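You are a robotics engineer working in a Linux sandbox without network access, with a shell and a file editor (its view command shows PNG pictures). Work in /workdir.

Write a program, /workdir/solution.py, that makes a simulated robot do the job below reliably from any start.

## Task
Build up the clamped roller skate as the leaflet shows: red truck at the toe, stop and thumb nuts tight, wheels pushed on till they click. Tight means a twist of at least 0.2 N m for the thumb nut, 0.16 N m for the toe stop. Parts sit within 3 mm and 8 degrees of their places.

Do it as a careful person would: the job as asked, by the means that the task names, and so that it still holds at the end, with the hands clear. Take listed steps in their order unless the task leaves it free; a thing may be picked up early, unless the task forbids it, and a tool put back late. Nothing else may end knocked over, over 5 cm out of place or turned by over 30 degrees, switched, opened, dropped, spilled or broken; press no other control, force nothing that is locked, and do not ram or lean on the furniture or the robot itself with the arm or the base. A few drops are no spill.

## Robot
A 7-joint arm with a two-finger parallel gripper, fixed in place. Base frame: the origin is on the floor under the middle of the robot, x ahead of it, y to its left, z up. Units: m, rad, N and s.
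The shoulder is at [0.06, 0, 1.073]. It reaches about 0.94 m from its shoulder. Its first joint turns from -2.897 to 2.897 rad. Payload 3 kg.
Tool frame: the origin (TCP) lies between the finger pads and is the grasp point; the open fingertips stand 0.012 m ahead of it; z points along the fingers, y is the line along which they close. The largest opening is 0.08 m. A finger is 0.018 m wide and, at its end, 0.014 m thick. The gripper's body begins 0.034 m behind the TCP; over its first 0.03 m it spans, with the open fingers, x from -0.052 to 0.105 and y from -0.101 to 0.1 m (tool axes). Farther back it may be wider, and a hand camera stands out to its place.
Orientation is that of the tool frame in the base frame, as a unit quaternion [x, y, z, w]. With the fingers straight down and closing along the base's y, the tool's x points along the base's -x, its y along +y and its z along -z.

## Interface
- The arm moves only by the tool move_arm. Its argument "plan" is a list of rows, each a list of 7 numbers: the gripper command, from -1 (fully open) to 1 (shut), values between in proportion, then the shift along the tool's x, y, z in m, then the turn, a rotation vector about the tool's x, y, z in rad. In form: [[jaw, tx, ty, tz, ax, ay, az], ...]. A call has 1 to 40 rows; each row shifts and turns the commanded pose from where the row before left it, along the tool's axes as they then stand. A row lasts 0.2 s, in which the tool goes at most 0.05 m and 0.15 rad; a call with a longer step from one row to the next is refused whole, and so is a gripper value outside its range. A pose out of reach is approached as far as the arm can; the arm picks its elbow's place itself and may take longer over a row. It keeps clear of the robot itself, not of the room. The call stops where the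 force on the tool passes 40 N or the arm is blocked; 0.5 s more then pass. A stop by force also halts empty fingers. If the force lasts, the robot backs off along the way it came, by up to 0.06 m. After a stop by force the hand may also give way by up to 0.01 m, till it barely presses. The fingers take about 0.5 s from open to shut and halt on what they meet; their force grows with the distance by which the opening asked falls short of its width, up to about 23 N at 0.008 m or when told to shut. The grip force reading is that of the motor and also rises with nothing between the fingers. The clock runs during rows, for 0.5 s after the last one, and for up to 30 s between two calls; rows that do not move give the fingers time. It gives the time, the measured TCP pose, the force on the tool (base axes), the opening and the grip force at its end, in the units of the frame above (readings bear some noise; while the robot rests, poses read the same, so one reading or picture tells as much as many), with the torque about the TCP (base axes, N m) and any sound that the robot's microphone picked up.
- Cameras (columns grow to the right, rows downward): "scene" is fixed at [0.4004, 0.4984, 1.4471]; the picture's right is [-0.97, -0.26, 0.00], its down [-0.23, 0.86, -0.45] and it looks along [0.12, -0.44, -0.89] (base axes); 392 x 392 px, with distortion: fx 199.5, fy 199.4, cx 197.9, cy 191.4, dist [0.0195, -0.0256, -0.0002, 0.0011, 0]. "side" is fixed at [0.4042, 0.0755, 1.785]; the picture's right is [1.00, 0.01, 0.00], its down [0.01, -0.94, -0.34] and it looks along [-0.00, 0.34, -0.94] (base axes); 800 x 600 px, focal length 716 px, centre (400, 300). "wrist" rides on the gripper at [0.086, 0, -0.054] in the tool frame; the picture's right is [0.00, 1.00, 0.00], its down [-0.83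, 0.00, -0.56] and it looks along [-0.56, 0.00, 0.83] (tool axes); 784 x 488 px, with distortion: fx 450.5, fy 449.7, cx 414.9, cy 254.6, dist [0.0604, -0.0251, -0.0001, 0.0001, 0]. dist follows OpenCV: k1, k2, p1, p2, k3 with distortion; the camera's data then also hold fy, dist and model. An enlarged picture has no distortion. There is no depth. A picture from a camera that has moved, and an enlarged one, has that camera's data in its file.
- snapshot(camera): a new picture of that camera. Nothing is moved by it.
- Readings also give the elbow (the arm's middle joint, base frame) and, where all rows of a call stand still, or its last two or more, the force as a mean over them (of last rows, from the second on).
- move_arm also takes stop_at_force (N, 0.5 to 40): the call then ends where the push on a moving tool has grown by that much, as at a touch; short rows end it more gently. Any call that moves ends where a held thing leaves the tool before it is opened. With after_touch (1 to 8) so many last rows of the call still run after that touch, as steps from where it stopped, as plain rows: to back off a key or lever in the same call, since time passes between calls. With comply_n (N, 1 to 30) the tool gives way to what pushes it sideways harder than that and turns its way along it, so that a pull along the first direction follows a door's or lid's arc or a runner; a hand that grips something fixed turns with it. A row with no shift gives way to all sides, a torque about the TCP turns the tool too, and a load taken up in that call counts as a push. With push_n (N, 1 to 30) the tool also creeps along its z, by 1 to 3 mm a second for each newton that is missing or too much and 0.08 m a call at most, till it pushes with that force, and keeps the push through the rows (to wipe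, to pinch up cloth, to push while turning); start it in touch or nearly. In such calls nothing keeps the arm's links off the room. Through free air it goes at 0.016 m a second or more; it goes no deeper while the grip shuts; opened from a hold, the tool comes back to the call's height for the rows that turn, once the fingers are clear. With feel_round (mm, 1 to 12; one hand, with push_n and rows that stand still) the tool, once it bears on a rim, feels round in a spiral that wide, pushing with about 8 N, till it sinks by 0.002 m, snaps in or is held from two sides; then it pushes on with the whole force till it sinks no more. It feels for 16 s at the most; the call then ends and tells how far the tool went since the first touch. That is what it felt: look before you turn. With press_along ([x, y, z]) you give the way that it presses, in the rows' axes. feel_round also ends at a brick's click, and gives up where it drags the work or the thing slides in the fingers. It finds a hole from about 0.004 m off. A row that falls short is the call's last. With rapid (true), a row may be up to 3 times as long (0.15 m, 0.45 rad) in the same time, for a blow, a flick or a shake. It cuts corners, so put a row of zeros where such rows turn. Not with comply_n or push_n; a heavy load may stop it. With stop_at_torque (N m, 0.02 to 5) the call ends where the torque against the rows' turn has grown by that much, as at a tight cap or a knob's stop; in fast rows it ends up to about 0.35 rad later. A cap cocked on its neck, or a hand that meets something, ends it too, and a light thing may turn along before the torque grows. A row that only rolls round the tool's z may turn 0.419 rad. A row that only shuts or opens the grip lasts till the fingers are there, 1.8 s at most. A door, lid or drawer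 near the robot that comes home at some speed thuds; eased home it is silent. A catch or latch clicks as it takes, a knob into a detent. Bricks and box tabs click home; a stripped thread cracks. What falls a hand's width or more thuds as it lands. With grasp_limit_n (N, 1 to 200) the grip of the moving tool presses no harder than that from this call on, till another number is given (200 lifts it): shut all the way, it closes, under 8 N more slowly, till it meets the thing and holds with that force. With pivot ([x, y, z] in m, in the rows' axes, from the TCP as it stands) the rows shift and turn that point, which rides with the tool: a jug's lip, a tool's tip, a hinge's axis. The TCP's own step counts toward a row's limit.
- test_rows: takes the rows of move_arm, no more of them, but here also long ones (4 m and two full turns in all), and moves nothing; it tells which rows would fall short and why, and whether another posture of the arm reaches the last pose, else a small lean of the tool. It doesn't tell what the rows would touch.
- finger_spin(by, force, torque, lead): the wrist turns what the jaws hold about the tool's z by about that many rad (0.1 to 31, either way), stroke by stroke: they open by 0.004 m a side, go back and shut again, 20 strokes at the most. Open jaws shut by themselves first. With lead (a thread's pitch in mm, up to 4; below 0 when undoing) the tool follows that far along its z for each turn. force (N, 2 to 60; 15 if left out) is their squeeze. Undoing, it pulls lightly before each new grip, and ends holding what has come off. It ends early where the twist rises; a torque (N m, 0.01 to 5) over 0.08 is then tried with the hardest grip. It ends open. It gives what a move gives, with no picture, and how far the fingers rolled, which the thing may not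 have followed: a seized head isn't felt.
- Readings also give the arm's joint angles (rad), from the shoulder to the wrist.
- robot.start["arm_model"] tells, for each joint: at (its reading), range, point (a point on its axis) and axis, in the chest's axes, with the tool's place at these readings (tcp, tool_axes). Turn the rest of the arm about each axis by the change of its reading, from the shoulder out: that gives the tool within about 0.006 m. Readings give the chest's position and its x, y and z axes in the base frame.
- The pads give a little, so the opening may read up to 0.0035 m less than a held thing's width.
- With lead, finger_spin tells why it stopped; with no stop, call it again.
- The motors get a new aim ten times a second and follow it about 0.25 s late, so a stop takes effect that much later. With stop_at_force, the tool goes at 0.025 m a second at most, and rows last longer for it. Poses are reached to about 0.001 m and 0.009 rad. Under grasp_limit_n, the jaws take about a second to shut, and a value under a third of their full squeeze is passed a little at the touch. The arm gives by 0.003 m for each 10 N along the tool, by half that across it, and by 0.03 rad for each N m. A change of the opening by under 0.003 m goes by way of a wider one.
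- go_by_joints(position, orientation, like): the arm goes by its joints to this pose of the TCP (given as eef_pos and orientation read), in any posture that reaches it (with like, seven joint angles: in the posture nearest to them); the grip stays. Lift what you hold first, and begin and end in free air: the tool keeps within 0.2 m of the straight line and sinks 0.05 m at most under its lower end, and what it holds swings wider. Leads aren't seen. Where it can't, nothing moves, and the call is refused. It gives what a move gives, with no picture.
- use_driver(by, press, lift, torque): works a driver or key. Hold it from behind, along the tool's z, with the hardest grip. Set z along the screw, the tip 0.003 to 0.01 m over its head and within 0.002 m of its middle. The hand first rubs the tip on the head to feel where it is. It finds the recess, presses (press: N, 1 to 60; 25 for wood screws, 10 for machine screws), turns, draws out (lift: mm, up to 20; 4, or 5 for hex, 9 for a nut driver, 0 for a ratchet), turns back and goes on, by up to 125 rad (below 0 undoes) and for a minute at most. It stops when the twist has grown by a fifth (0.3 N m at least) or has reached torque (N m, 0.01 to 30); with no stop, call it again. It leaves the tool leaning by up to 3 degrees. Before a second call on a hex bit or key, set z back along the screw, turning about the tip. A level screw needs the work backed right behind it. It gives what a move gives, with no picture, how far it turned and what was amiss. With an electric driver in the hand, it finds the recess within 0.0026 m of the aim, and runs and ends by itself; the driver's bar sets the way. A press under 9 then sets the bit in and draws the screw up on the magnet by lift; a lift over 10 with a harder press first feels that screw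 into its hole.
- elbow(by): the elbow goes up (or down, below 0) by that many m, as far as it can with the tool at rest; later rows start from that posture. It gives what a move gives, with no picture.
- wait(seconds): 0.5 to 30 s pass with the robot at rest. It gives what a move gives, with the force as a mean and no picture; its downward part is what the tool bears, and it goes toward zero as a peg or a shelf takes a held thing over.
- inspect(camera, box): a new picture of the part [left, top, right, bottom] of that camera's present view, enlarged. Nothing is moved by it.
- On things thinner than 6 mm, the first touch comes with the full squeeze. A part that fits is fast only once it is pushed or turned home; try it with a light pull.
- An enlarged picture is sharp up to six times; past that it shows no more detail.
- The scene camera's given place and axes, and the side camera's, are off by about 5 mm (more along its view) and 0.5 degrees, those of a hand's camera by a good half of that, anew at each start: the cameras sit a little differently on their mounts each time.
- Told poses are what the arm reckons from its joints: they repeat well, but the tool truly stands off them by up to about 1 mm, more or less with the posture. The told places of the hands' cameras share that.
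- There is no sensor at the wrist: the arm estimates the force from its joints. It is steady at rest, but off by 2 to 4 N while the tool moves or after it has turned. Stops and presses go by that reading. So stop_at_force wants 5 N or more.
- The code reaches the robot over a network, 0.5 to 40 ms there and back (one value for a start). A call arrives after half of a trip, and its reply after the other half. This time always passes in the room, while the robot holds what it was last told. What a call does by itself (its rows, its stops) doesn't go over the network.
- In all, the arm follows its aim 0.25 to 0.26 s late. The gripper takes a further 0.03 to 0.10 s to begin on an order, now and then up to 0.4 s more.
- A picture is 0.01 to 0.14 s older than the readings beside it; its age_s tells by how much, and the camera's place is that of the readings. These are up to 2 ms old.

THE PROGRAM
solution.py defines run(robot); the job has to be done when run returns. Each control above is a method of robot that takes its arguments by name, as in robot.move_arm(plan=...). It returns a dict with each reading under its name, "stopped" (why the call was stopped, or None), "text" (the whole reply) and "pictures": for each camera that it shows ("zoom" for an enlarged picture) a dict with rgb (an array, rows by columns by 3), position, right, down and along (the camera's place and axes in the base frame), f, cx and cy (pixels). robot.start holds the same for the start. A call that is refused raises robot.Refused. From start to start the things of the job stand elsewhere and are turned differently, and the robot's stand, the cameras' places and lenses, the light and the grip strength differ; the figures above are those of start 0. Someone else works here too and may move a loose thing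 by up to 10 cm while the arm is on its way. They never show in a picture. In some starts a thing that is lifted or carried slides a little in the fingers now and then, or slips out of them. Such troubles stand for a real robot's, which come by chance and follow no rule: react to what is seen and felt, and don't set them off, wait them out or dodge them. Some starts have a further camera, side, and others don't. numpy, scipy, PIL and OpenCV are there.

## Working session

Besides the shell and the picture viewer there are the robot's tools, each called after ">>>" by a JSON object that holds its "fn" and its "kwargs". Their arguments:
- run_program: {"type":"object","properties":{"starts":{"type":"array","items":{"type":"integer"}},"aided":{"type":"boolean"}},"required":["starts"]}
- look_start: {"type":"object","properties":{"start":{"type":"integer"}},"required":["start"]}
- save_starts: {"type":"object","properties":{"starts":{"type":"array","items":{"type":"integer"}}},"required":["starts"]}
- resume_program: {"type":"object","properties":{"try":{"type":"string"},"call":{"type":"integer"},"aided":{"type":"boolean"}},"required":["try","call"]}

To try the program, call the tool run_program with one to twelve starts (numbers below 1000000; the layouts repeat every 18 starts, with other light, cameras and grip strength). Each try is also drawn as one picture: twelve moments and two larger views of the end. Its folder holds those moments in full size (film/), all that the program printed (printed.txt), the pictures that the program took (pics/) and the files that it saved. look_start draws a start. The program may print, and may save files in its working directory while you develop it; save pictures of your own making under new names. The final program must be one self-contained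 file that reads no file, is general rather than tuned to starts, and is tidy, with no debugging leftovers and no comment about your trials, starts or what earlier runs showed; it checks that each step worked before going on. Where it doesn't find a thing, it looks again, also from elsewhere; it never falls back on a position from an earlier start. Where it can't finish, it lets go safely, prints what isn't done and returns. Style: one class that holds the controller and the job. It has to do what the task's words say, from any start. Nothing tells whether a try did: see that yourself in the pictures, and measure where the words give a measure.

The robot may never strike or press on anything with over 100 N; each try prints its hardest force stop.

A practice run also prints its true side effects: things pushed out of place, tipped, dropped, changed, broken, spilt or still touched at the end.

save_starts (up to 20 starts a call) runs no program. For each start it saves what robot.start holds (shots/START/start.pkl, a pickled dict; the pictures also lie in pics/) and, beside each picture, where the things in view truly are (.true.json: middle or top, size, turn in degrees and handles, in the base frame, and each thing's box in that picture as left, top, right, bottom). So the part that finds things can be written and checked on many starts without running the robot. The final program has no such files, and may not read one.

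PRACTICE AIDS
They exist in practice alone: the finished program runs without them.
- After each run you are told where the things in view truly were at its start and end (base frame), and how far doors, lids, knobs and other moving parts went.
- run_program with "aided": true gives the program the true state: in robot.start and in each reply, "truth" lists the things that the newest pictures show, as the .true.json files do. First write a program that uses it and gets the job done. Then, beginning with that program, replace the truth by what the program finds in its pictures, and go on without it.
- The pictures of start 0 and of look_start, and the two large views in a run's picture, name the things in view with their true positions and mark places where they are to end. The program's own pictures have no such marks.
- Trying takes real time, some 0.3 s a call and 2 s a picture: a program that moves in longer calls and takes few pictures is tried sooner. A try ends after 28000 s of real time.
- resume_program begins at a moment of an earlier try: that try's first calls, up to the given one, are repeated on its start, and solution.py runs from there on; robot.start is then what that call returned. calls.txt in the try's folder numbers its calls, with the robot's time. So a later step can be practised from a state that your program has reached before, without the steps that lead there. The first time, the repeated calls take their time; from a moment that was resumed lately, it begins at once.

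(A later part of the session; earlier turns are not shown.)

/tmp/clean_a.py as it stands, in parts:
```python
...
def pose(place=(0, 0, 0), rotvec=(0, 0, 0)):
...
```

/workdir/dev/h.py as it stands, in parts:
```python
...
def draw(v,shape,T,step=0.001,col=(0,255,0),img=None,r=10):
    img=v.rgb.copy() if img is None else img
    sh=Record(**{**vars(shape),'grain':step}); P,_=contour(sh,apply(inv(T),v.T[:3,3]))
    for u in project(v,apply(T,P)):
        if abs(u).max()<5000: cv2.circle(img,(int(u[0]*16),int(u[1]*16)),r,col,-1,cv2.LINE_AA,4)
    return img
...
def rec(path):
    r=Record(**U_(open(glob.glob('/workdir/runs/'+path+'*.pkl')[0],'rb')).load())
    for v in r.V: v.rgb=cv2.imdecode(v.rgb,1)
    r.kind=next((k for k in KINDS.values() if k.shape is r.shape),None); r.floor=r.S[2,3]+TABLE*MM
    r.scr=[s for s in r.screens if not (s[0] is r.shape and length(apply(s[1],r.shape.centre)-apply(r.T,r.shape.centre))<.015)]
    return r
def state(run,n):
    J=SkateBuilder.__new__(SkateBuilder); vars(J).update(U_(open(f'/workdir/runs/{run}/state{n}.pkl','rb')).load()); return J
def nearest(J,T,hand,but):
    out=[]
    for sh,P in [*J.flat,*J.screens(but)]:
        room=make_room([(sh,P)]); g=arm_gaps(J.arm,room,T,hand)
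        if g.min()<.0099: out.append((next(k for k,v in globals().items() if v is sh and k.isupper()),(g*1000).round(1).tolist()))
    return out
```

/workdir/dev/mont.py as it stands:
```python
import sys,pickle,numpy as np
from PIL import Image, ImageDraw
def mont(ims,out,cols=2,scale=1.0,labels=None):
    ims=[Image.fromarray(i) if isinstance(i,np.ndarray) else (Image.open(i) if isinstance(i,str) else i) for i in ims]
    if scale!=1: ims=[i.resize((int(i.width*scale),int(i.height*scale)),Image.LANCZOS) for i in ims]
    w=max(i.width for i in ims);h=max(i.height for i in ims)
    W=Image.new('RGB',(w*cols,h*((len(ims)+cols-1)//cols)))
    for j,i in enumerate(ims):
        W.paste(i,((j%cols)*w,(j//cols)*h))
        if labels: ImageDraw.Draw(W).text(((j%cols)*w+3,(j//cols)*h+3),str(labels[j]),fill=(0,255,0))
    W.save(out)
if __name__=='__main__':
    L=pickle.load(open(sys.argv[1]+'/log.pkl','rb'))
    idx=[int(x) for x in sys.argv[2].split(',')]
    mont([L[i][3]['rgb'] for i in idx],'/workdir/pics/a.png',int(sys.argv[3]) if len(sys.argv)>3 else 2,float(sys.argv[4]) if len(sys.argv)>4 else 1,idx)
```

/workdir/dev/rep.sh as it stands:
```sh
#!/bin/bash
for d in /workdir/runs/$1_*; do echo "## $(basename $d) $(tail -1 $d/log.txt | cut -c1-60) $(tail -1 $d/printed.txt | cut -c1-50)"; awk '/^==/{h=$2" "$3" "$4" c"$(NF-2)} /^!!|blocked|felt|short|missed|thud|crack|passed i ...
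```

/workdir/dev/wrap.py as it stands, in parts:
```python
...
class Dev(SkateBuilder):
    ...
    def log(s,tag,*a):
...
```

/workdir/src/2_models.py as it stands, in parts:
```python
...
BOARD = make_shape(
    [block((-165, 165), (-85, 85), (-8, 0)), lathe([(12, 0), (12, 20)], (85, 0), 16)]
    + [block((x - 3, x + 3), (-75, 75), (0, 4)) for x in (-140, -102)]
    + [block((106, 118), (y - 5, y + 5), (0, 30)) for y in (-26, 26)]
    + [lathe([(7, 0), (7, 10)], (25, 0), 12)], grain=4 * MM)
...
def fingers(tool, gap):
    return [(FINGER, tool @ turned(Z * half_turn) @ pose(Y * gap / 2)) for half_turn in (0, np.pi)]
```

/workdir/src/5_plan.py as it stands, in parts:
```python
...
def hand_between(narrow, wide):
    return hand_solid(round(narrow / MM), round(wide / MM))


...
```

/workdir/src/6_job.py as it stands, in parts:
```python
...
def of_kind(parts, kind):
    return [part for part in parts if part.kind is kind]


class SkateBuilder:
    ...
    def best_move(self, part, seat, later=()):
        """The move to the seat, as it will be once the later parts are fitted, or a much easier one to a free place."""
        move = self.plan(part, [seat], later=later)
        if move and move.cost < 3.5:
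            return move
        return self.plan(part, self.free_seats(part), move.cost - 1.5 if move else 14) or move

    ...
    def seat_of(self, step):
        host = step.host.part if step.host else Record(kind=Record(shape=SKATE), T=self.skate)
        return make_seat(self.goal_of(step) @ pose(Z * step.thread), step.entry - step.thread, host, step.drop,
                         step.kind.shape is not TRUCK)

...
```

>>> {"fn": "run_program", "kwargs": {"starts": [5405,5406,5407,5408,5409,5411]}}

```text
start 5405: the program ran to its end; ended at 1592 s after 654 calls; force stops 0; side effects: none; picture: runs/023_start5405/film.png
truly, at the start (base frame, m): cushion washer middle [0.391, 0.531, 0.76], turned -41.0 degrees; blue barrel cushion middle [0.169, 0.421, 0.746], turned -64.0 degrees; silver skate truck middle [0.515, 0.529, 0.757], turned -157.0 degrees; yellow cone cushion middle [0.334, 0.282, 0.746], turned -160.0 degrees; cushion washer middle [0.349, 0.567, 0.76], turned -41.0 degrees; cushion washer middle [0.606, 0.297, 0.76], turned -44.0 degrees; blue barrel cushion middle [0.632, 0.35, 0.754], turned -34.0 degrees; red skate truck middle [0.698, 0.314, 0.771], turned -44.0 degrees; yellow cone cushion middle [0.658, 0.383, 0.754], turned 97.0 degrees; cushion washer middle [0.646, 0.259, 0.76], turned -44.0 degrees; thumb nut middle [0.291, 0.555, 0.756], turned 126.0 degrees; skate wheel middle [0.223, 0.482, 0.776], turned 49.0 degrees; skate wheel middle [0.284, 0.43, 0.776], turned 49.0 degrees; thumb nut middle [0.641, 0.086, 0.748], turned -78.0 degrees; skate wheel middle [0.516, 0.181, 0.776], turned 46.0 degrees; skate wheel middle [0.574, 0.126, 0.776], turned 46.0 degrees
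truly, at the end (base frame, m): cushion washer middle [0.455, 0.345, 0.882], turned -36.0 degrees; blue barrel cushion middle [0.456, 0.345, 0.89], turned -68.0 degrees; silver skate truck middle [0.444, 0.333, 0.9], turned 134.0 degrees; yellow cone cushion middle [0.456, 0.345, 0.909], turned -161.0 degrees; cushion washer middle [0.456, 0.345, 0.918], turned -44.0 degrees; cushion washer middle [0.522, 0.412, 0.882], turned -43.0 degrees; blue barrel cushion middle [0.522, 0.412, 0.89], turned -35.0 degrees; red skate truck middle [0.534, 0.423, 0.9], turned -46.0 degrees; yellow cone cushion middle [0.521, 0.412, 0.909], turned 94.0 degrees; cushion washer middle [0.521, 0.411, 0.918], turned -10.0 degrees; thumb nut middle [0.522, 0.412, 0.928], turned 116.0 degrees; skate wheel middle [0.397, 0.365, 0.914], turned -136.0 degrees; skate wheel middle [0.503, 0.471, 0.914], turned 44.0 degrees; thumb nut middle [0.455, 0.345, 0.928], turned -95.0 degrees; skate wheel middle [0.58, 0.391, 0.914], turned 42.0 degrees; skate wheel middle [0.475, 0.286, 0.914], turned -136.0 degrees
The skate is built up.

start 5406: the program ran to its end; ended at 1560 s after 658 calls; force stops 0; side effects: none; picture: runs/023_start5406/film.png
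truly, at the start (base frame, m): cushion washer middle [0.64, 0.042, 0.76], turned -75.0 degrees; blue barrel cushion middle [0.743, 0.187, 0.754], turned -38.0 degrees; silver skate truck middle [0.699, 0.115, 0.771], turned -75.0 degrees; yellow cone cushion middle [0.526, -0.026, 0.751], turned -75.0 degrees; cushion washer middle [0.626, 0.095, 0.76], turned -75.0 degrees; cushion washer middle [0.673, -0.279, 0.76], turned -95.0 degrees; blue barrel cushion middle [0.576, -0.502, 0.746], turned 15.0 degrees; red skate truck middle [0.744, -0.341, 0.771], turned -95.0 degrees; yellow cone cushion middle [0.79, -0.168, 0.746], turned 92.0 degrees; cushion washer middle [0.668, -0.334, 0.76], turned -95.0 degrees; thumb nut middle [0.576, 0.138, 0.756], turned -110.0 degrees; skate wheel middle [0.474, 0.095, 0.776], turned 15.0 degrees; skate wheel middle [0.495, 0.018, 0.776], turned 15.0 degrees; thumb nut middle [0.686, -0.515, 0.748], turned 130.0 degrees; skate wheel middle [0.526, -0.281, 0.776], turned -5.0 degrees; skate wheel middle [0.518, -0.361, 0.776], turned -5.0 degrees
truly, at the end (base frame, m): cushion washer middle [0.566, -0.128, 0.882], turned -47.0 degrees; blue barrel cushion middle [0.66, -0.127, 0.89], turned -43.0 degrees; silver skate truck middle [0.549, -0.128, 0.9], turned 89.0 degrees; yellow cone cushion middle [0.567, -0.128, 0.909], turned -43.0 degrees; cushion washer middle [0.566, -0.128, 0.918], turned -85.0 degrees; cushion washer middle [0.66, -0.128, 0.882], turned -80.0 degrees; blue barrel cushion middle [0.566, -0.129, 0.89], turned -2.0 degrees; red skate truck middle [0.677, -0.128, 0.9], turned -90.0 degrees; yellow cone cushion middle [0.659, -0.128, 0.909], turned 94.0 degrees; cushion washer middle [0.659, -0.128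, 0.918], turned -122.0 degrees; thumb nut middle [0.66, -0.128, 0.928], turned -127.0 degrees; skate wheel middle [0.539, -0.072, 0.914], turned 0.0 degrees; skate wheel middle [0.687, -0.073, 0.914], turned 0.0 degrees; thumb nut middle [0.566, -0.128, 0.928], turned 110.0 degrees; skate wheel middle [0.688, -0.183, 0.914], turned 0.0 degrees; skate wheel middle [0.538, -0.183, 0.914], turned -1.0 degrees
The skate is built up.

start 5407: the program ran to its end; ended at 1541 s after 652 calls; force stops 0; side effects: none; picture: runs/023_start5407/film.png
truly, at the start (base frame, m): cushion washer middle [0.651, 0.145, 0.76], turned -84.0 degrees; blue barrel cushion middle [0.791, -0.047, 0.746], turned 105.0 degrees; silver skate truck middle [0.777, 0.169, 0.762], turned -175.0 degrees; yellow cone cushion middle [0.453, 0.075, 0.746], turned -174.0 degrees; cushion washer middle [0.645, 0.199, 0.76], turned -84.0 degrees; cushion washer middle [0.631, -0.195, 0.76], turned -84.0 degrees; blue barrel cushion middle [0.437, -0.135, 0.746], turned 73.0 degrees; red skate truck middle [0.712, -0.242, 0.771], turned -84.0 degrees; yellow cone cushion middle [0.575, -0.114, 0.746], turned 69.0 degrees; cushion washer middle [0.636, -0.249, 0.76], turned -84.0 degrees; thumb nut middle [0.531, 0.282, 0.751], turned -59.0 degrees; skate wheel middle [0.495, 0.224, 0.776], turned 6.0 degrees; skate wheel middle [0.504, 0.144, 0.776], turned 6.0 degrees; thumb nut middle [0.556, -0.303, 0.756], turned -48.0 degrees; skate wheel middle [0.487, -0.225, 0.776], turned 6.0 degrees; skate wheel middle [0.495, -0.304, 0.776], turned 6.0 degrees
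truly, at the end (base frame, m): cushion washer middle [0.566, -0.028, 0.882], turned -91.0 degrees; blue barrel cushion middle [0.66, -0.028, 0.89], turned 99.0 degrees; silver skate truck middle [0.55, -0.028, 0.9], turned 89.0 degrees; yellow cone cushion middle [0.567, -0.028, 0.909], turned -106.0 degrees; cushion washer middle [0.567, -0.028, 0.918], turned -106.0 degrees; cushion washer middle [0.66, -0.028, 0.882], turned -80.0 degrees; blue barrel cushion middle [0.566, -0.029, 0.89], turned 67.0 degrees; red skate truck middle [0.677, -0.028, 0.9], turned -90.0 degrees; yellow cone cushion middle [0.659, -0.028, 0.909], turned 137.0 degrees; cushion washer middle [0.66, -0.028, 0.918], turned -159.0 degrees; thumb nut middle [0.566, -0.028, 0.928], turned -82.0 degrees; skate wheel middle [0.54, 0.028, 0.914], turned -1.0 degrees; skate wheel middle [0.688, 0.028, 0.914], turned 1.0 degrees; thumb nut middle [0.66, -0.028, 0.928], turned -60.0 degrees; skate wheel middle [0.687, -0.083, 0.914], turned 180.0 degrees; skate wheel middle [0.538, -0.083, 0.914], turned 179.0 degrees
The skate is built up.

start 5408: the program ran to its end; ended at 1585 s after 680 calls; force stops 0; side effects: none; picture: runs/023_start5408/film.png
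truly, at the start (base frame, m): cushion washer middle [0.216, 0.594, 0.76], turned -52.0 degrees; blue barrel cushion middle [-0.006, 0.607, 0.751], turned -144.0 degrees; silver skate truck middle [0.296, 0.695, 0.762], turned 14.0 degrees; yellow cone cushion middle [0.39, 0.434, 0.746], turned 8.0 degrees; cushion washer middle [0.182, 0.637, 0.76], turned -52.0 degrees; cushion washer middle [0.436, 0.396, 0.76], turned -45.0 degrees; blue barrel cushion middle [0.511, 0.496, 0.754], turned -62.0 degrees; red skate truck middle [0.528, 0.411, 0.771], turned -45.0 degrees; yellow cone cushion middle [0.629, 0.453, 0.746], turned 92.0 degrees; cushion washer middle [0.474, 0.357, 0.76], turned -45.0 degrees; thumb nut middle [0.091, 0.655, 0.756], turned 60.0 degrees; skate wheel middle [0.042, 0.579, 0.776], turned 38.0 degrees; skate wheel middle [0.091, 0.516, 0.776], turned 38.0 degrees; thumb nut middle [0.585, 0.242, 0.748], turned 118.0 degrees; skate wheel middle [0.343, 0.282, 0.776], turned 45.0 degrees; skate wheel middle [0.399, 0.225, 0.776], turned 45.0 degrees
truly, at the end (base frame, m): cushion washer middle [0.345, 0.518, 0.882], turned -50.0 degrees; blue barrel cushion middle [0.279, 0.451, 0.89], turned -149.0 degrees; silver skate truck middle [0.267, 0.44, 0.9], turned 135.0 degrees; yellow cone cushion middle [0.344, 0.517, 0.909], turned 82.0 degrees; cushion washer middle [0.344, 0.518, 0.918], turned -6.0 degrees; cushion washer middle [0.279, 0.451, 0.882], turned -51.0 degrees; blue barrel cushion middle [0.345, 0.518, 0.89], turned -51.0 degrees; red skate truck middle [0.357, 0.53, 0.9], turned -46.0 degrees; yellow cone cushion middle [0.279, 0.451, 0.909], turned 137.0 degrees; cushion washer middle [0.279, 0.451, 0.918], turned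 -47.0 degrees; thumb nut middle [0.345, 0.518, 0.928], turned 47.0 degrees; skate wheel middle [0.22, 0.471, 0.914], turned 45.0 degrees; skate wheel middle [0.327, 0.577, 0.914], turned 44.0 degrees; thumb nut middle [0.279, 0.451, 0.928], turned 49.0 degrees; skate wheel middle [0.403, 0.497, 0.914], turned -136.0 degrees; skate wheel middle [0.298, 0.393, 0.914], turned 45.0 degrees
silver truck at the heel: the way to the silver truck is blocked
The skate is built up.

start 5409: the program ran to its end; ended at 1834 s after 769 calls; force stops 0; side effects: none; picture: runs/023_start5409/film.png
truly, at the start (base frame, m): cushion washer middle [0.506, 0.396, 0.76], turned -45.0 degrees; blue barrel cushion middle [0.312, 0.459, 0.746], turned 92.0 degrees; silver skate truck middle [0.683, 0.471, 0.754], turned 123.0 degrees; yellow cone cushion middle [0.446, 0.363, 0.754], turned -90.0 degrees; cushion washer middle [0.467, 0.435, 0.76], turned -45.0 degrees; cushion washer middle [0.694, 0.175, 0.76], turned -49.0 degrees; blue barrel cushion middle [0.559, 0.328, 0.754], turned 161.0 degrees; red skate truck middle [0.714, 0.248, 0.757], turned -81.0 degrees; yellow cone cushion middle [0.818, 0.109, 0.754], turned -164.0 degrees; cushion washer middle [0.73, 0.133, 0.76], turned -49.0 degrees; thumb nut middle [0.351, 0.428, 0.756], turned -169.0 degrees; skate wheel middle [0.336, 0.36, 0.776], turned 45.0 degrees; skate wheel middle [0.392, 0.303, 0.776], turned 45.0 degrees; thumb nut middle [0.831, 0.001, 0.748], turned -81.0 degrees; skate wheel middle [0.594, 0.067, 0.776], turned 41.0 degrees; skate wheel middle [0.647, 0.007, 0.776], turned 41.0 degrees
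truly, at the end (base frame, m): cushion washer middle [0.561, 0.239, 0.882], turned -52.0 degrees; blue barrel cushion middle [0.561, 0.239, 0.89], turned 85.0 degrees; silver skate truck middle [0.55, 0.227, 0.9], turned 134.0 degrees; yellow cone cushion middle [0.627, 0.305, 0.909], turned -69.0 degrees; cushion washer middle [0.562, 0.239, 0.918], turned -107.0 degrees; cushion washer middle [0.628, 0.306, 0.882], turned -34.0 degrees; blue barrel cushion middle [0.628, 0.306, 0.89], turned 147.0 degrees; red skate truck middle [0.64, 0.317, 0.9], turned -46.0 degrees; yellow cone cushion middle [0.562, 0.239, 0.909], turned 176.0 degrees; cushion washer middle [0.627, 0.305, 0.918], turned -111.0 degrees; thumb nut middle [0.628, 0.305, 0.928], turned 171.0 degrees; skate wheel middle [0.503, 0.259, 0.914], turned -136.0 degrees; skate wheel middle [0.609, 0.365, 0.914], turned -136.0 degrees; thumb nut middle [0.561, 0.239, 0.928], turned -99.0 degrees; skate wheel middle [0.686, 0.284, 0.914], turned 44.0 degrees; skate wheel middle [0.581, 0.18, 0.914], turned -135.0 degrees
silver truck at the heel: the silver truck is no longer where it was
silver truck at the heel: the silver truck is not in its place
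silver truck at the heel: the silver truck is no longer where it was
The skate is built up.

start 5411: the program ran to its end; ended at 1803 s after 791 calls; force stops 0; side effects: none; picture: runs/023_start5411/film.png
truly, at the start (base frame, m): cushion washer middle [0.668, 0.119, 0.76], turned -87.0 degrees; blue barrel cushion middle [0.537, -0.152, 0.75], turned -74.0 degrees; silver skate truck middle [0.74, 0.056, 0.754], turned -130.0 degrees; yellow cone cushion middle [0.555, 0.038, 0.746], turned -178.0 degrees; cushion washer middle [0.665, 0.174, 0.76], turned -87.0 degrees; cushion washer middle [0.638, -0.228, 0.76], turned -90.0 degrees; blue barrel cushion middle [0.704, -0.327, 0.754], turned -113.0 degrees; red skate truck middle [0.729, -0.161, 0.754], turned -89.0 degrees; yellow cone cushion middle [0.517, -0.394, 0.746], turned 19.0 degrees; cushion washer middle [0.638, -0.283, 0.76], turned -90.0 degrees; thumb nut middle [0.614, 0.186, 0.756], turned -159.0 degrees; skate wheel middle [0.518, 0.207, 0.776], turned 3.0 degrees; skate wheel middle [0.521, 0.127, 0.776], turned 3.0 degrees; thumb nut middle [0.562, -0.45, 0.748], turned 78.0 degrees; skate wheel middle [0.492, -0.243, 0.776], turned 0.0 degrees; skate wheel middle [0.492, -0.323, 0.776], turned 0.0 degrees
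truly, at the end (base frame, m): cushion washer middle [0.659, -0.078, 0.918], turned -16.0 degrees; blue barrel cushion middle [0.66, -0.078, 0.89], turned -69.0 degrees; silver skate truck middle [0.55, -0.078, 0.9], turned 89.0 degrees; yellow cone cushion middle [0.66, -0.077, 0.909], turned 117.0 degrees; cushion washer middle [0.566, -0.078, 0.918], turned -120.0 degrees; cushion washer middle [0.66, -0.078, 0.882], turned -105.0 degrees; blue barrel cushion middle [0.566, -0.078, 0.89], turned -127.0 degrees; red skate truck middle [0.676, -0.077, 0.9], turned -91.0 degrees; yellow cone cushion middle [0.567, -0.078, 0.909], turned -30.0 degrees; cushion washer middle [0.566, -0.078, 0.882], turned -94.0 degrees; thumb nut middle [0.66, -0.078, 0.928], turned 178.0 degrees; skate wheel middle [0.54, -0.022, 0.914], turned 178.0 degrees; skate wheel middle [0.688, -0.022, 0.914], turned -1.0 degrees; thumb nut middle [0.566, -0.078, 0.928], turned 68.0 degrees; skate wheel middle [0.687, -0.133, 0.914], turned 179.0 degrees; skate wheel middle [0.538, -0.133, 0.914], turned -1.0 degrees
toe stop: stopped in row 12: the held thing left the tool; the commanded pose is now the measured one
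toe stop: the held thing left the tool; the commanded pose is now the measured one
washer at the toe: the held thing left the tool; the commanded pose is now the measured one
The skate is built up.
```

```bash
cd /workdir; bash dev/rep.sh 023 30; grep -B6 -A8 "short" runs/023_start5408/log.txt | cut -c1-140; awk '/== 6/,/== 7/' runs/023_start5409/log.txt | cut -c1-140
```

```text
## 023_start5405 end call 654 t=1592 cpu=108 The skate is built up.
= 9 washer at c348
  blocked 13.7 15.5
  felt -0.2 1.9
## 023_start5406 end call 658 t=1560 cpu=104 The skate is built up.
## 023_start5407 end call 652 t=1540 cpu=113 The skate is built up.
= 7 yellow cushion c271
  blocked 25.6 27.5
  felt 18.4 2.1
= 8 yellow cushion c308
  blocked 26.6 27.5
  felt 0.3 0.3
= 9 washer at c345
  blocked 13.5 15.5
  felt 0.7 1.1
= 10 washer at c379
  blocked 14.3 15.5
  felt 0.4 0.9
= 11 thumb nut c416
  blocked 2.0 3.0
  felt -1.1 1.6
## 023_start5408 end call 680 t=1586 cpu=116 The skate is built up.
= 6 silver truck c242
  short 12.5
!! #251 the way to the silver truck is blocked
## 023_start5409 end call 769 t=1834 cpu=239 The skate is built up.
= 3 blue cushion c156
  blocked 44.5 46.5
  felt 0.1 1.5
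= 6 silver truck c264
!! #268 the silver truck is no longer where it was
= 6 silver truck c268
  survey 11+6 in 15 calls; low: silv[205, 76, -119]0.45
!! #322 the silver truck is not in its place
= 6 silver truck c322
  survey 11+6 in 27 calls; low: thum[-62, 282, -115]0.51 wash[25, 205, -110]0.57 silv[261, -481, -102]0.44
!! #357 the silver truck is no longer where it was
= 6 silver truck c357
  survey 10+7 in 15 calls; low: whee[-121, 247, -95]0.52
## 023_start5411 end call 791 t=1803 cpu=168 The skate is built up.
= 0 toe stop c31
  pick toe stop at [  52. -344. -113.] t180 park c3.1 lean 31/59 [317, -149, -4, 0, 8, 0]
    #43 move_arm row 12: the held thing left the tool thud, thud
!! #43 stopped in row 12: the held thing left the tool; the commanded pose is
= 0 toe stop c46
  pick toe stop at [ -31. -459. -113.] t180 park c2.9 lean 30/60 [81, -150, -5, 0, 7, 0]
    #103 move_arm  thud
!! #104 the held thing left the tool; the commanded pose is now the measured o
= 9 washer at c442
    #458 go_by_joints the held thing left the tool thud
!! #458 the held thing left the tool; the commanded pose is now the measured o
= 14 wheel on c680
  blocked 18.5 21.0
  felt 0.0 2.9
  030 check TRUCK s0.44 c0.77 d[0.7 0.3 1.4] r[0.8 1.9 0.1]
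== 6 silver truck at the heel call 242 t=530 cpu=57
  031 locate TRUCK s0.66 c0.84 d[-0.2 -0.5  0. ] r0
  pick silver truck at [ 138.  159. -109.] t21 c1.1 lean 12/9 [90, 0, 5, 18, 9, 7, 0]
  032 pregrasp TRUCK s0.60 c0.00 d[-0.3  0.2  0.2] r[0. 0. 0.]
    #251 move_arm row 29: F grew 
  short 12.5
!! #251 the way to the silver truck is blocked
== 6 silver truck at the heel call 253 t=562 cpu=61
  033 check TRUCK s0.16 c0.39 d[-0.2  0.1 -0.4] r[ 0.  -0.5  0.1]
  survey 11+6 in 15 calls; low: 
  034 locate TRUCK s0.64 c0.83 d[ 0.  -0.3  0.4] r0
  pick silver truck at [ 138.  159. -109.] t21 c1.0 lean 5/16 [-90, 0, 6, -19, -16, 7, 0]
  035 pregrasp TRUCK s0.59 c0.00 d[ 0.4  0.1 -0. ] r[0. 0. 0.]
  gap 15.6 of 15.9
== 6 silver truck at the heel call 264 t=600 cpu=95
  033 locate TRUCK s0.25 c0.88 d[11.9  1.8 13.8] r62
!! #268 the silver truck is no longer where it was
== 6 silver truck at the heel call 268 t=609 cpu=98
  034 check TRUCK s0.16 c0.42 d[-0.5  0.3  1.2] r[-0.6  0.2 -0.5]
  survey 11+6 in 15 calls; low: silv[205, 76, -119]0.45
  035 locate TRUCK s0.59 c0.86 d[ 1.4 -1.2  0.6] r4
  pick silver truck at [ 204.   78. -118.] t21 c2.2 lean 22/43 [90, 0, 5, -25, 43, 7, 0]
  036 pregrasp TRUCK s0.51 c0.00 d[ 1.3 -1.1  0.7] r[0. 0. 0.]
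  gap 14.8 of 15.7
  037 inhand TRUCK s0.67 c0.00 d[-0.1 -0.  -0.1] r[-0.7 -0.3 -0.3]
  038 host SKATE s0.59 c0.00 d[ 0.4 -0.1  0.2] r[ 0.   0.1 -0. ]
  entered 0.3 0.0
  gave 2.7
  039 check TRUCK s0.22 c0.85 d[-0.1 -0.1  4.5] r[-2.  -0.6 -0.3]
!! #322 the silver truck is not in its place
== 6 silver truck at the heel call 322 t=718 cpu=122
  040 check TRUCK s0.24 c0.87 d[ 0.  -0.6  3.8] r[-2.9 -1.2 -0.2]
  survey 11+6 in 27 calls; low: thum[-62, 282, -115]0.51 wash[25, 205, -110]0.57 silv[261, -481, -102]0.44
  041 locate TRUCK s0.22 c0.84 d[ 2.5 10.2  2.6] r18
!! #357 the silver truck is no longer where it was
== 6 silver truck at the heel call 357 t=828 cpu=189
  042 check TRUCK s0.58 c0.90 d[ 0.4 -1.3  4.1] r[-12.8  -8.4  -4. ]
  survey 10+7 in 15 calls; low: whee[-121, 247, -95]0.52
  pick silver truck at [-62.   1.  36.] t15 c0.4 lean 14/2 [90, 0, 6, 19, 2, 7, 0]
  043 pregrasp TRUCK s0.58 c0.00 d[ 0.3 -0.1 -0.1] r[0. 0. 0.]
  gap 15.4 of 15.9
  044 inhand TRUCK s0.60 c0.00 d[-0.2  0.6 -0.2] r[1.2 0.1 0.6]
  045 host SKATE s0.63 c0.00 d[ 0.1 -0.2  0. ] r[-0.  -0.1  0. ]
  entered 1.1 0.0
    #396 move_arm row 4: F grew 
  gave 0.5
  046 check TRUCK s0.62 c0.92 d[ 0.5 -1.   1.6] r[-0.4  2.6  0.9]
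== 7 yellow cushion at the toe call 405 t=913 cpu=202
```

```bash
cd /workdir; python3 - <<'E'
import cv2,glob,numpy as np
def g(p): return cv2.imread(glob.glob('runs/023_start'+p+'*.jpg')[0])
a=[g('5408/031'),np.hstack([g('5408/032'),g('5408/035')]),np.hstack([g('5409/037'),g('5409/038')]),g('5409/039'),g('5409/042')]
cv2.imwrite('/tmp/a.jpg',np.vstack(a))
E
awk '/== 7/,/== 12/' runs/023_start5407/log.txt | grep -E "==|host|inhand|blocked|felt|check|pick" | cut -c1-110
```

```text
== 7 yellow cushion at the toe call 271 t=584 cpu=72
  pick yellow cushion at [ -38.  -86. -125.] t1 c2.1 lean 19/18 [170, 18, 10, 0, 7, 0]
  038 inhand CONE s0.61 c0.00 d[0.8 0.6 0.1] r[-0.5 -0.7 -0.1]
  039 host SKATE s0.55 c0.00 d[-0.  -0.5  0.6] r[-0.  -0.1 -0.1]
  blocked 25.6 27.5
  felt 18.4 2.1
  040 check CONE s0.82 c0.78 d[-0.9 -0.2  1.4] r[1.2 3.2 0.1]
== 8 yellow cushion at the heel call 308 t=650 cpu=78
  pick yellow cushion at [-160.  102. -125.] t0 c1.0 lean 1/1 [316, -1, 8, 0, 8, 0]
  043 inhand CONE s0.75 c0.00 d[-0.3 -0.9  0.6] r[-0.5  0.2  0. ]
  044 host SKATE s0.57 c0.00 d[-0.8 -0.3  0.1] r[ 0.1 -0.1  0. ]
  blocked 26.6 27.5
  felt 0.3 0.3
  045 check CONE s0.59 c0.81 d[-0.4  1.1  1.9] r[ 1.   2.8 -0.5]
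== 9 washer at the toe call 345 t=712 cpu=84
  pick washer at [  21. -222. -111.] t1 c0.2 lean 1/0 [82, 0, 0, 0, 7, 0]
  048 inhand WASHER s0.57 c0.00 d[-0.4 -0.2  1.9] r[ 0.6 -1.1 -0. ]
  049 host SKATE s0.59 c0.00 d[ 0.2 -0.4  0.6] r[-0. -0. -0.]
  blocked 13.5 15.5
  felt 0.7 1.1
  050 check WASHER s0.70 c0.89 d[ 0.3 -0.1  3. ] r[-1.4  2.5 -0.1]
== 10 washer at the heel call 379 t=769 cpu=87
  pick washer at [  32.  227. -111.] t1 c0.3 lean 1/0 [157, 0, 0, 0, 7, 0]
  053 inhand WASHER s0.49 c0.00 d[-0.1  0.5  0.5] r[-0.8 -0.5 -0. ]
  054 host SKATE s0.34 c0.00 d[-0.4 -0.5  0.3] r[ 0.1  0.  -0. ]
  blocked 14.3 15.5
  felt 0.4 0.9
  055 check WASHER s0.58 c0.94 d[-0.2  0.4  2.9] r[0.  3.9 0. ]
== 11 thumb nut at the toe call 416 t=825 cpu=91
  pick thumb nut at [ -57. -275. -115.] t0 c0.3 lean 2/2 [278, 2, 2, 0, 5, 0]
  058 inhand NUT s0.51 c0.00 d[0.6 0.  1.2] r[ 0.1  0.6 -0.1]
  059 host SKATE s0.45 c0.00 d[-0.3 -0.2  0.6] r[ 0.  0. -0.]
  blocked 2.0 3.0
  felt -1.1 1.6
  060 check NUT s0.52 c0.89 d[ 0.3 -0.4  1.8] r[ 0.8 -1.1 -1.2]
== 12 thumb nut at the heel call 462 t=1060 cpu=95
```

View /tmp/a.jpg

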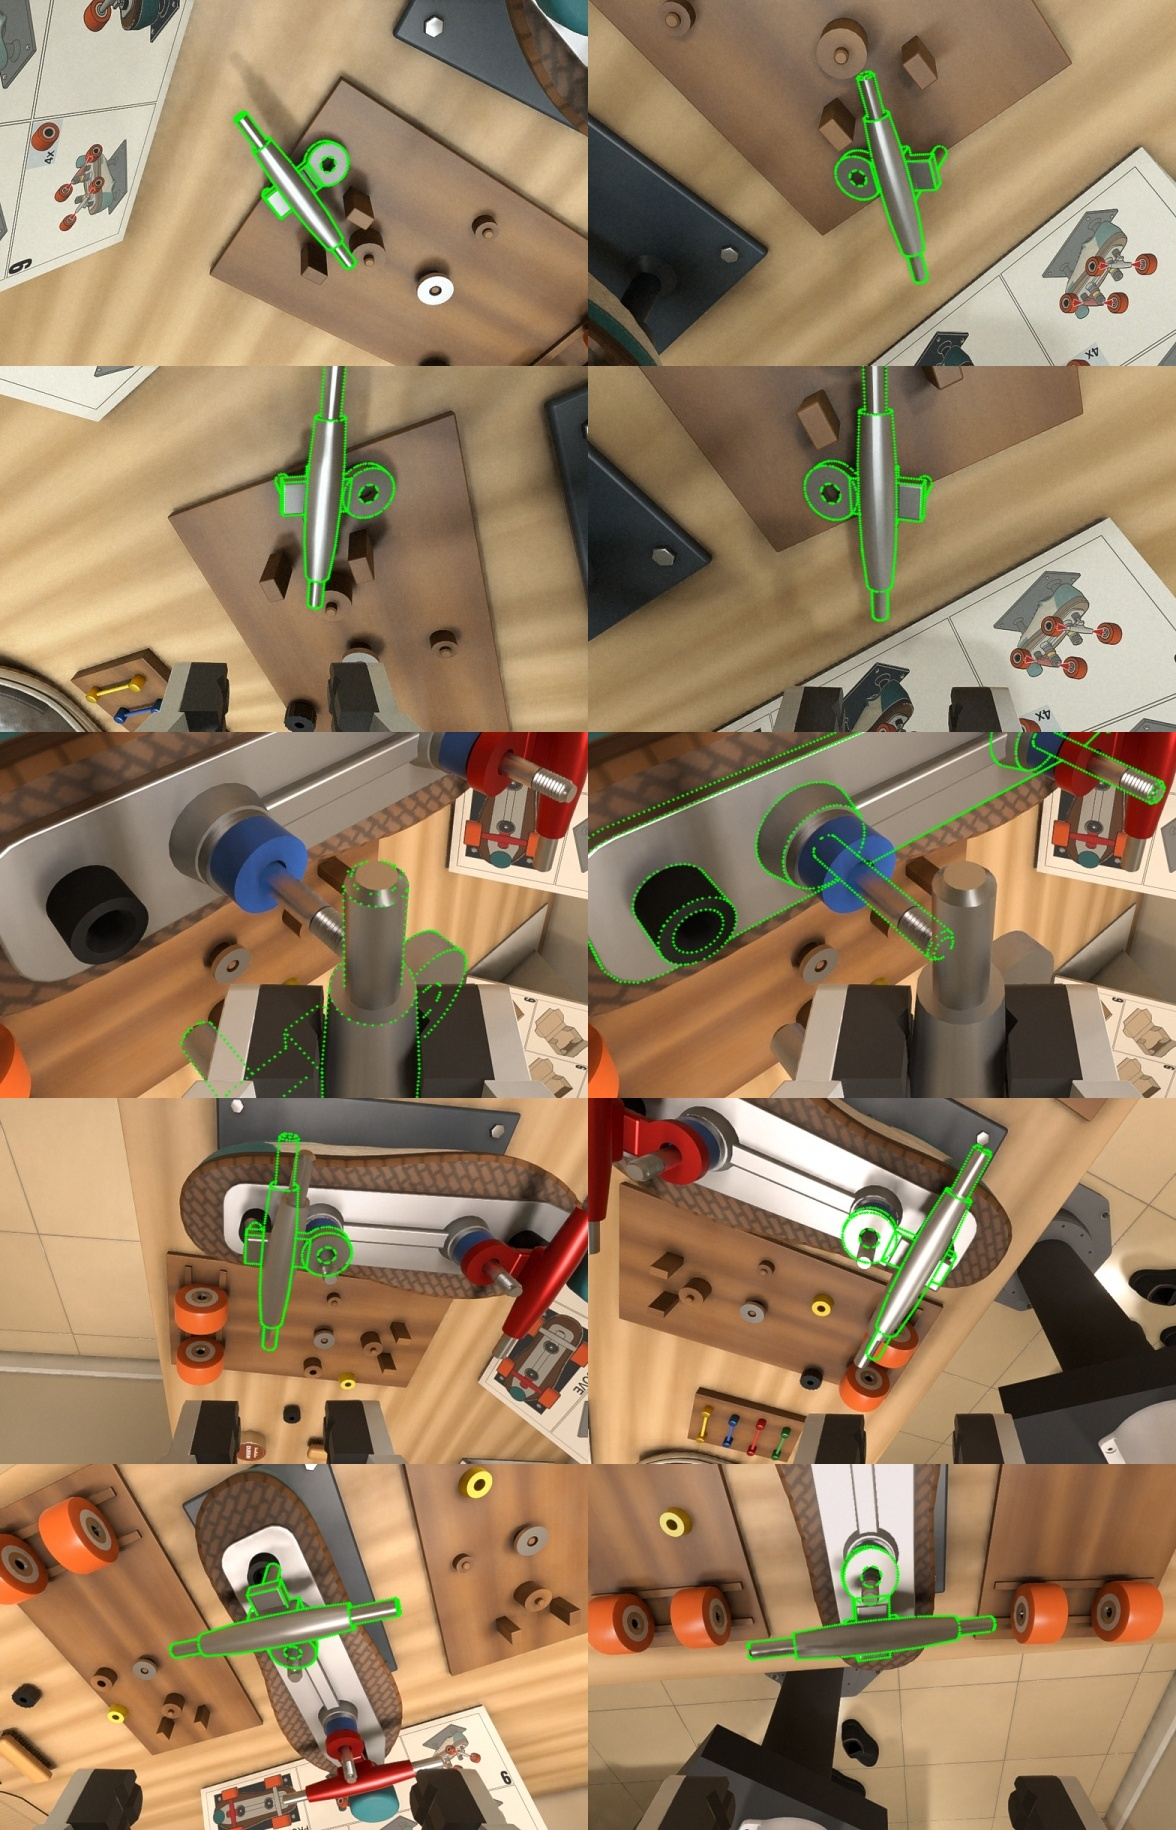

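```bash
cd /workdir; cat > dev/st.py <<'E'
import glob,re,sys,numpy as np,collections
np.set_printoptions(suppress=True,precision=1,linewidth=200)
D=collections.defaultdict(list)
for f in sorted(sum((glob.glob(f'/workdir/runs/{p}_*/log.txt') for p in sys.argv[1:]),[])):
    L=open(f).read().split('\n')
    for i,l in enumerate(L):
        if l.startswith('=='): k=int(l.split()[1])
        m=re.match(r'\s+\d+ check (\w+) s(\S+) c(\S+) d\[(.*?)\] r\[(.*?)\]',l)
        if m and (L[i+1].startswith('==') or L[i+1].startswith('end')): D[m[1]+('2' if k in (9,10) else '')].append([float(m[2])*10,float(m[3])*10,*map(float,m[4].split()),*map(float,m[5].split())])
        m=re.match(r'\s+gave (\S+)',l)
        if m: D['gave%d'%((k+1)//2)].append([float(m[1])])
for k,v in D.items():
    v=np.array(v); print(k,len(v),'min',v.min(0),'med',np.median(v,0),'max',v.max(0))
E
python3 dev/st.py 019 023; cat > dev/ov3.py <<'E'
from h import *
J=state('023_start5408',242); ims=[]
for k in ('031','032'):
    r=rec('023_start5408/'+k)
    for v in r.V:
        im=v.rgb.copy()
        for b in J.boards: im=draw(v,BOARD,b,.001,img=im)
        ims.append(im)
r=rec('023_start5408/031'); st=J.steps[6]; part=of_kind(J.loose,st.kind)[0]; part.T=r.T; J.tool=r.V[-1].tool
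m=J.best_move(part,J.seat_of(st)); print(m.values.round(),m.cost,m.gaps*1000)
for z in (0,.006,.0125): print(z,nearest(J,pose(Z*z)@m.T,hand_between(m.gap,m.gap),part))
im=ims[2].copy()
for s,F in fingers(pose(Z*.0125)@m.T,m.gap): im=draw(rec('023_start5408/032').V[0],s,F,.001,(255,0,0),im)
mont(ims+[im],'/tmp/a.jpg',2)
E
python3 dev/ov3.py
```

```text
STOP 12 min [ 3.9  9.5 -0.2 -0.8  0.3 -0.9 -0.7 -2.5] med [ 5.2  9.7  0.  -0.2  0.8 -0.2 -0.3  0.2] max [5.6 9.7 0.4 0.2 1.5 0.2 0.2 1.9]
gave1 24 min [0.1] med [0.7] max [1.4]
WASHER 24 min [ 4.4  8.5 -0.5 -0.7 -0.  -1.  -0.6 -0.6] med [ 6.6  9.3  0.   0.1  0.6 -0.4  0.2  0.1] max [7.6 9.9 0.5 0.5 1.5 0.5 0.8 0.9]
gave2 24 min [-0.1] med [0.7] max [1.3]
BARREL 24 min [ 6.2  9.1 -0.6 -1.2 -0.4 -0.7 -1.  -1.1] med [ 8.2  9.2  0.2 -0.1  0.9 -0.1 -0.1 -0.1] max [8.8 9.4 0.6 0.9 1.8 0.9 0.5 0.7]
gave3 25 min [0.3] med [1.] max [2.7]
TRUCK 24 min [ 3.5  7.7  0.3 -1.   0.2 -1.4  1.3 -1. ] med [ 5.2  8.2  0.6 -0.1  1.6  0.   3.2  0.1] max [6.5 9.4 0.9 0.5 2.5 1.2 4.5 0.9]
gave4 24 min [-0.1] med [0.6] max [1.2]
CONE 24 min [ 5.9  7.1 -0.9 -0.4  1.  -0.8  2.7 -0.8] med [ 7.9  7.7 -0.4  0.   1.6  0.1  3.7 -0.1] max [ 8.5  8.2 -0.   1.1  2.8  1.4  4.2  0.7]
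gave5 24 min [0.] med [0.5] max [1.1]
WASHER2 24 min [ 5.8  8.1 -0.5 -0.7  1.4 -1.4  2.2 -0.5] med [ 7.   8.9  0.3  0.1  2.  -0.1  3.2 -0.1] max [8.1 9.4 0.6 0.7 3.  0.6 3.9 0.7]
NUT 24 min [ 3.   8.7 -0.6 -0.4  0.5 -1.1 -1.1 -1.7] med [ 5.2  9.2  0.1 -0.1  1.1  0.1 -0.3 -0.2] max [6.  9.7 0.6 0.3 1.8 1.8 1.  0.8]
gave7 12 min [0.1] med [0.1] max [1.1]
WHEEL 48 min [ 5.3  7.9 -2.3 -1.9 -0.5 -1.6 -1.1 -1.7] med [ 6.9  8.1 -0.1 -0.1  0.2 -0.2  0.2  0.2] max [8.3 8.7 0.6 1.9 0.8 0.4 1.9 1.9]
gave8 12 min [0.] med [0.1] max [1.4]
[90.  0.  5. 18.  9.  7.  0.] 1.1405189102110567 [10.    10.    10.    10.    10.    10.    10.    10.    10.     1.108  3.071  2.18  10.   ]
0 [('BOARD', [10.0, 10.0, 10.0, 10.0, 10.0, 10.0, 10.0, 10.0, 10.0, 1.1, 7.0, 10.0, 10.0]), ('BOOT', [10.0, 10.0, 9.7, 10.0, 10.0, 10.0, 10.0, 10.0, 10.0, 10.0, 10.0, 10.0, 10.0])]
0.006 [('BOARD', [10.0, 10.0, 10.0, 10.0, 10.0, 10.0, 10.0, 10.0, 10.0, 1.1, 10.0, 10.0, 10.0])]
0.0125 [('BOARD', [10.0, 10.0, 10.0, 10.0, 10.0, 10.0, 10.0, 10.0, 10.0, 1.5, 10.0, 10.0, 10.0])]
```

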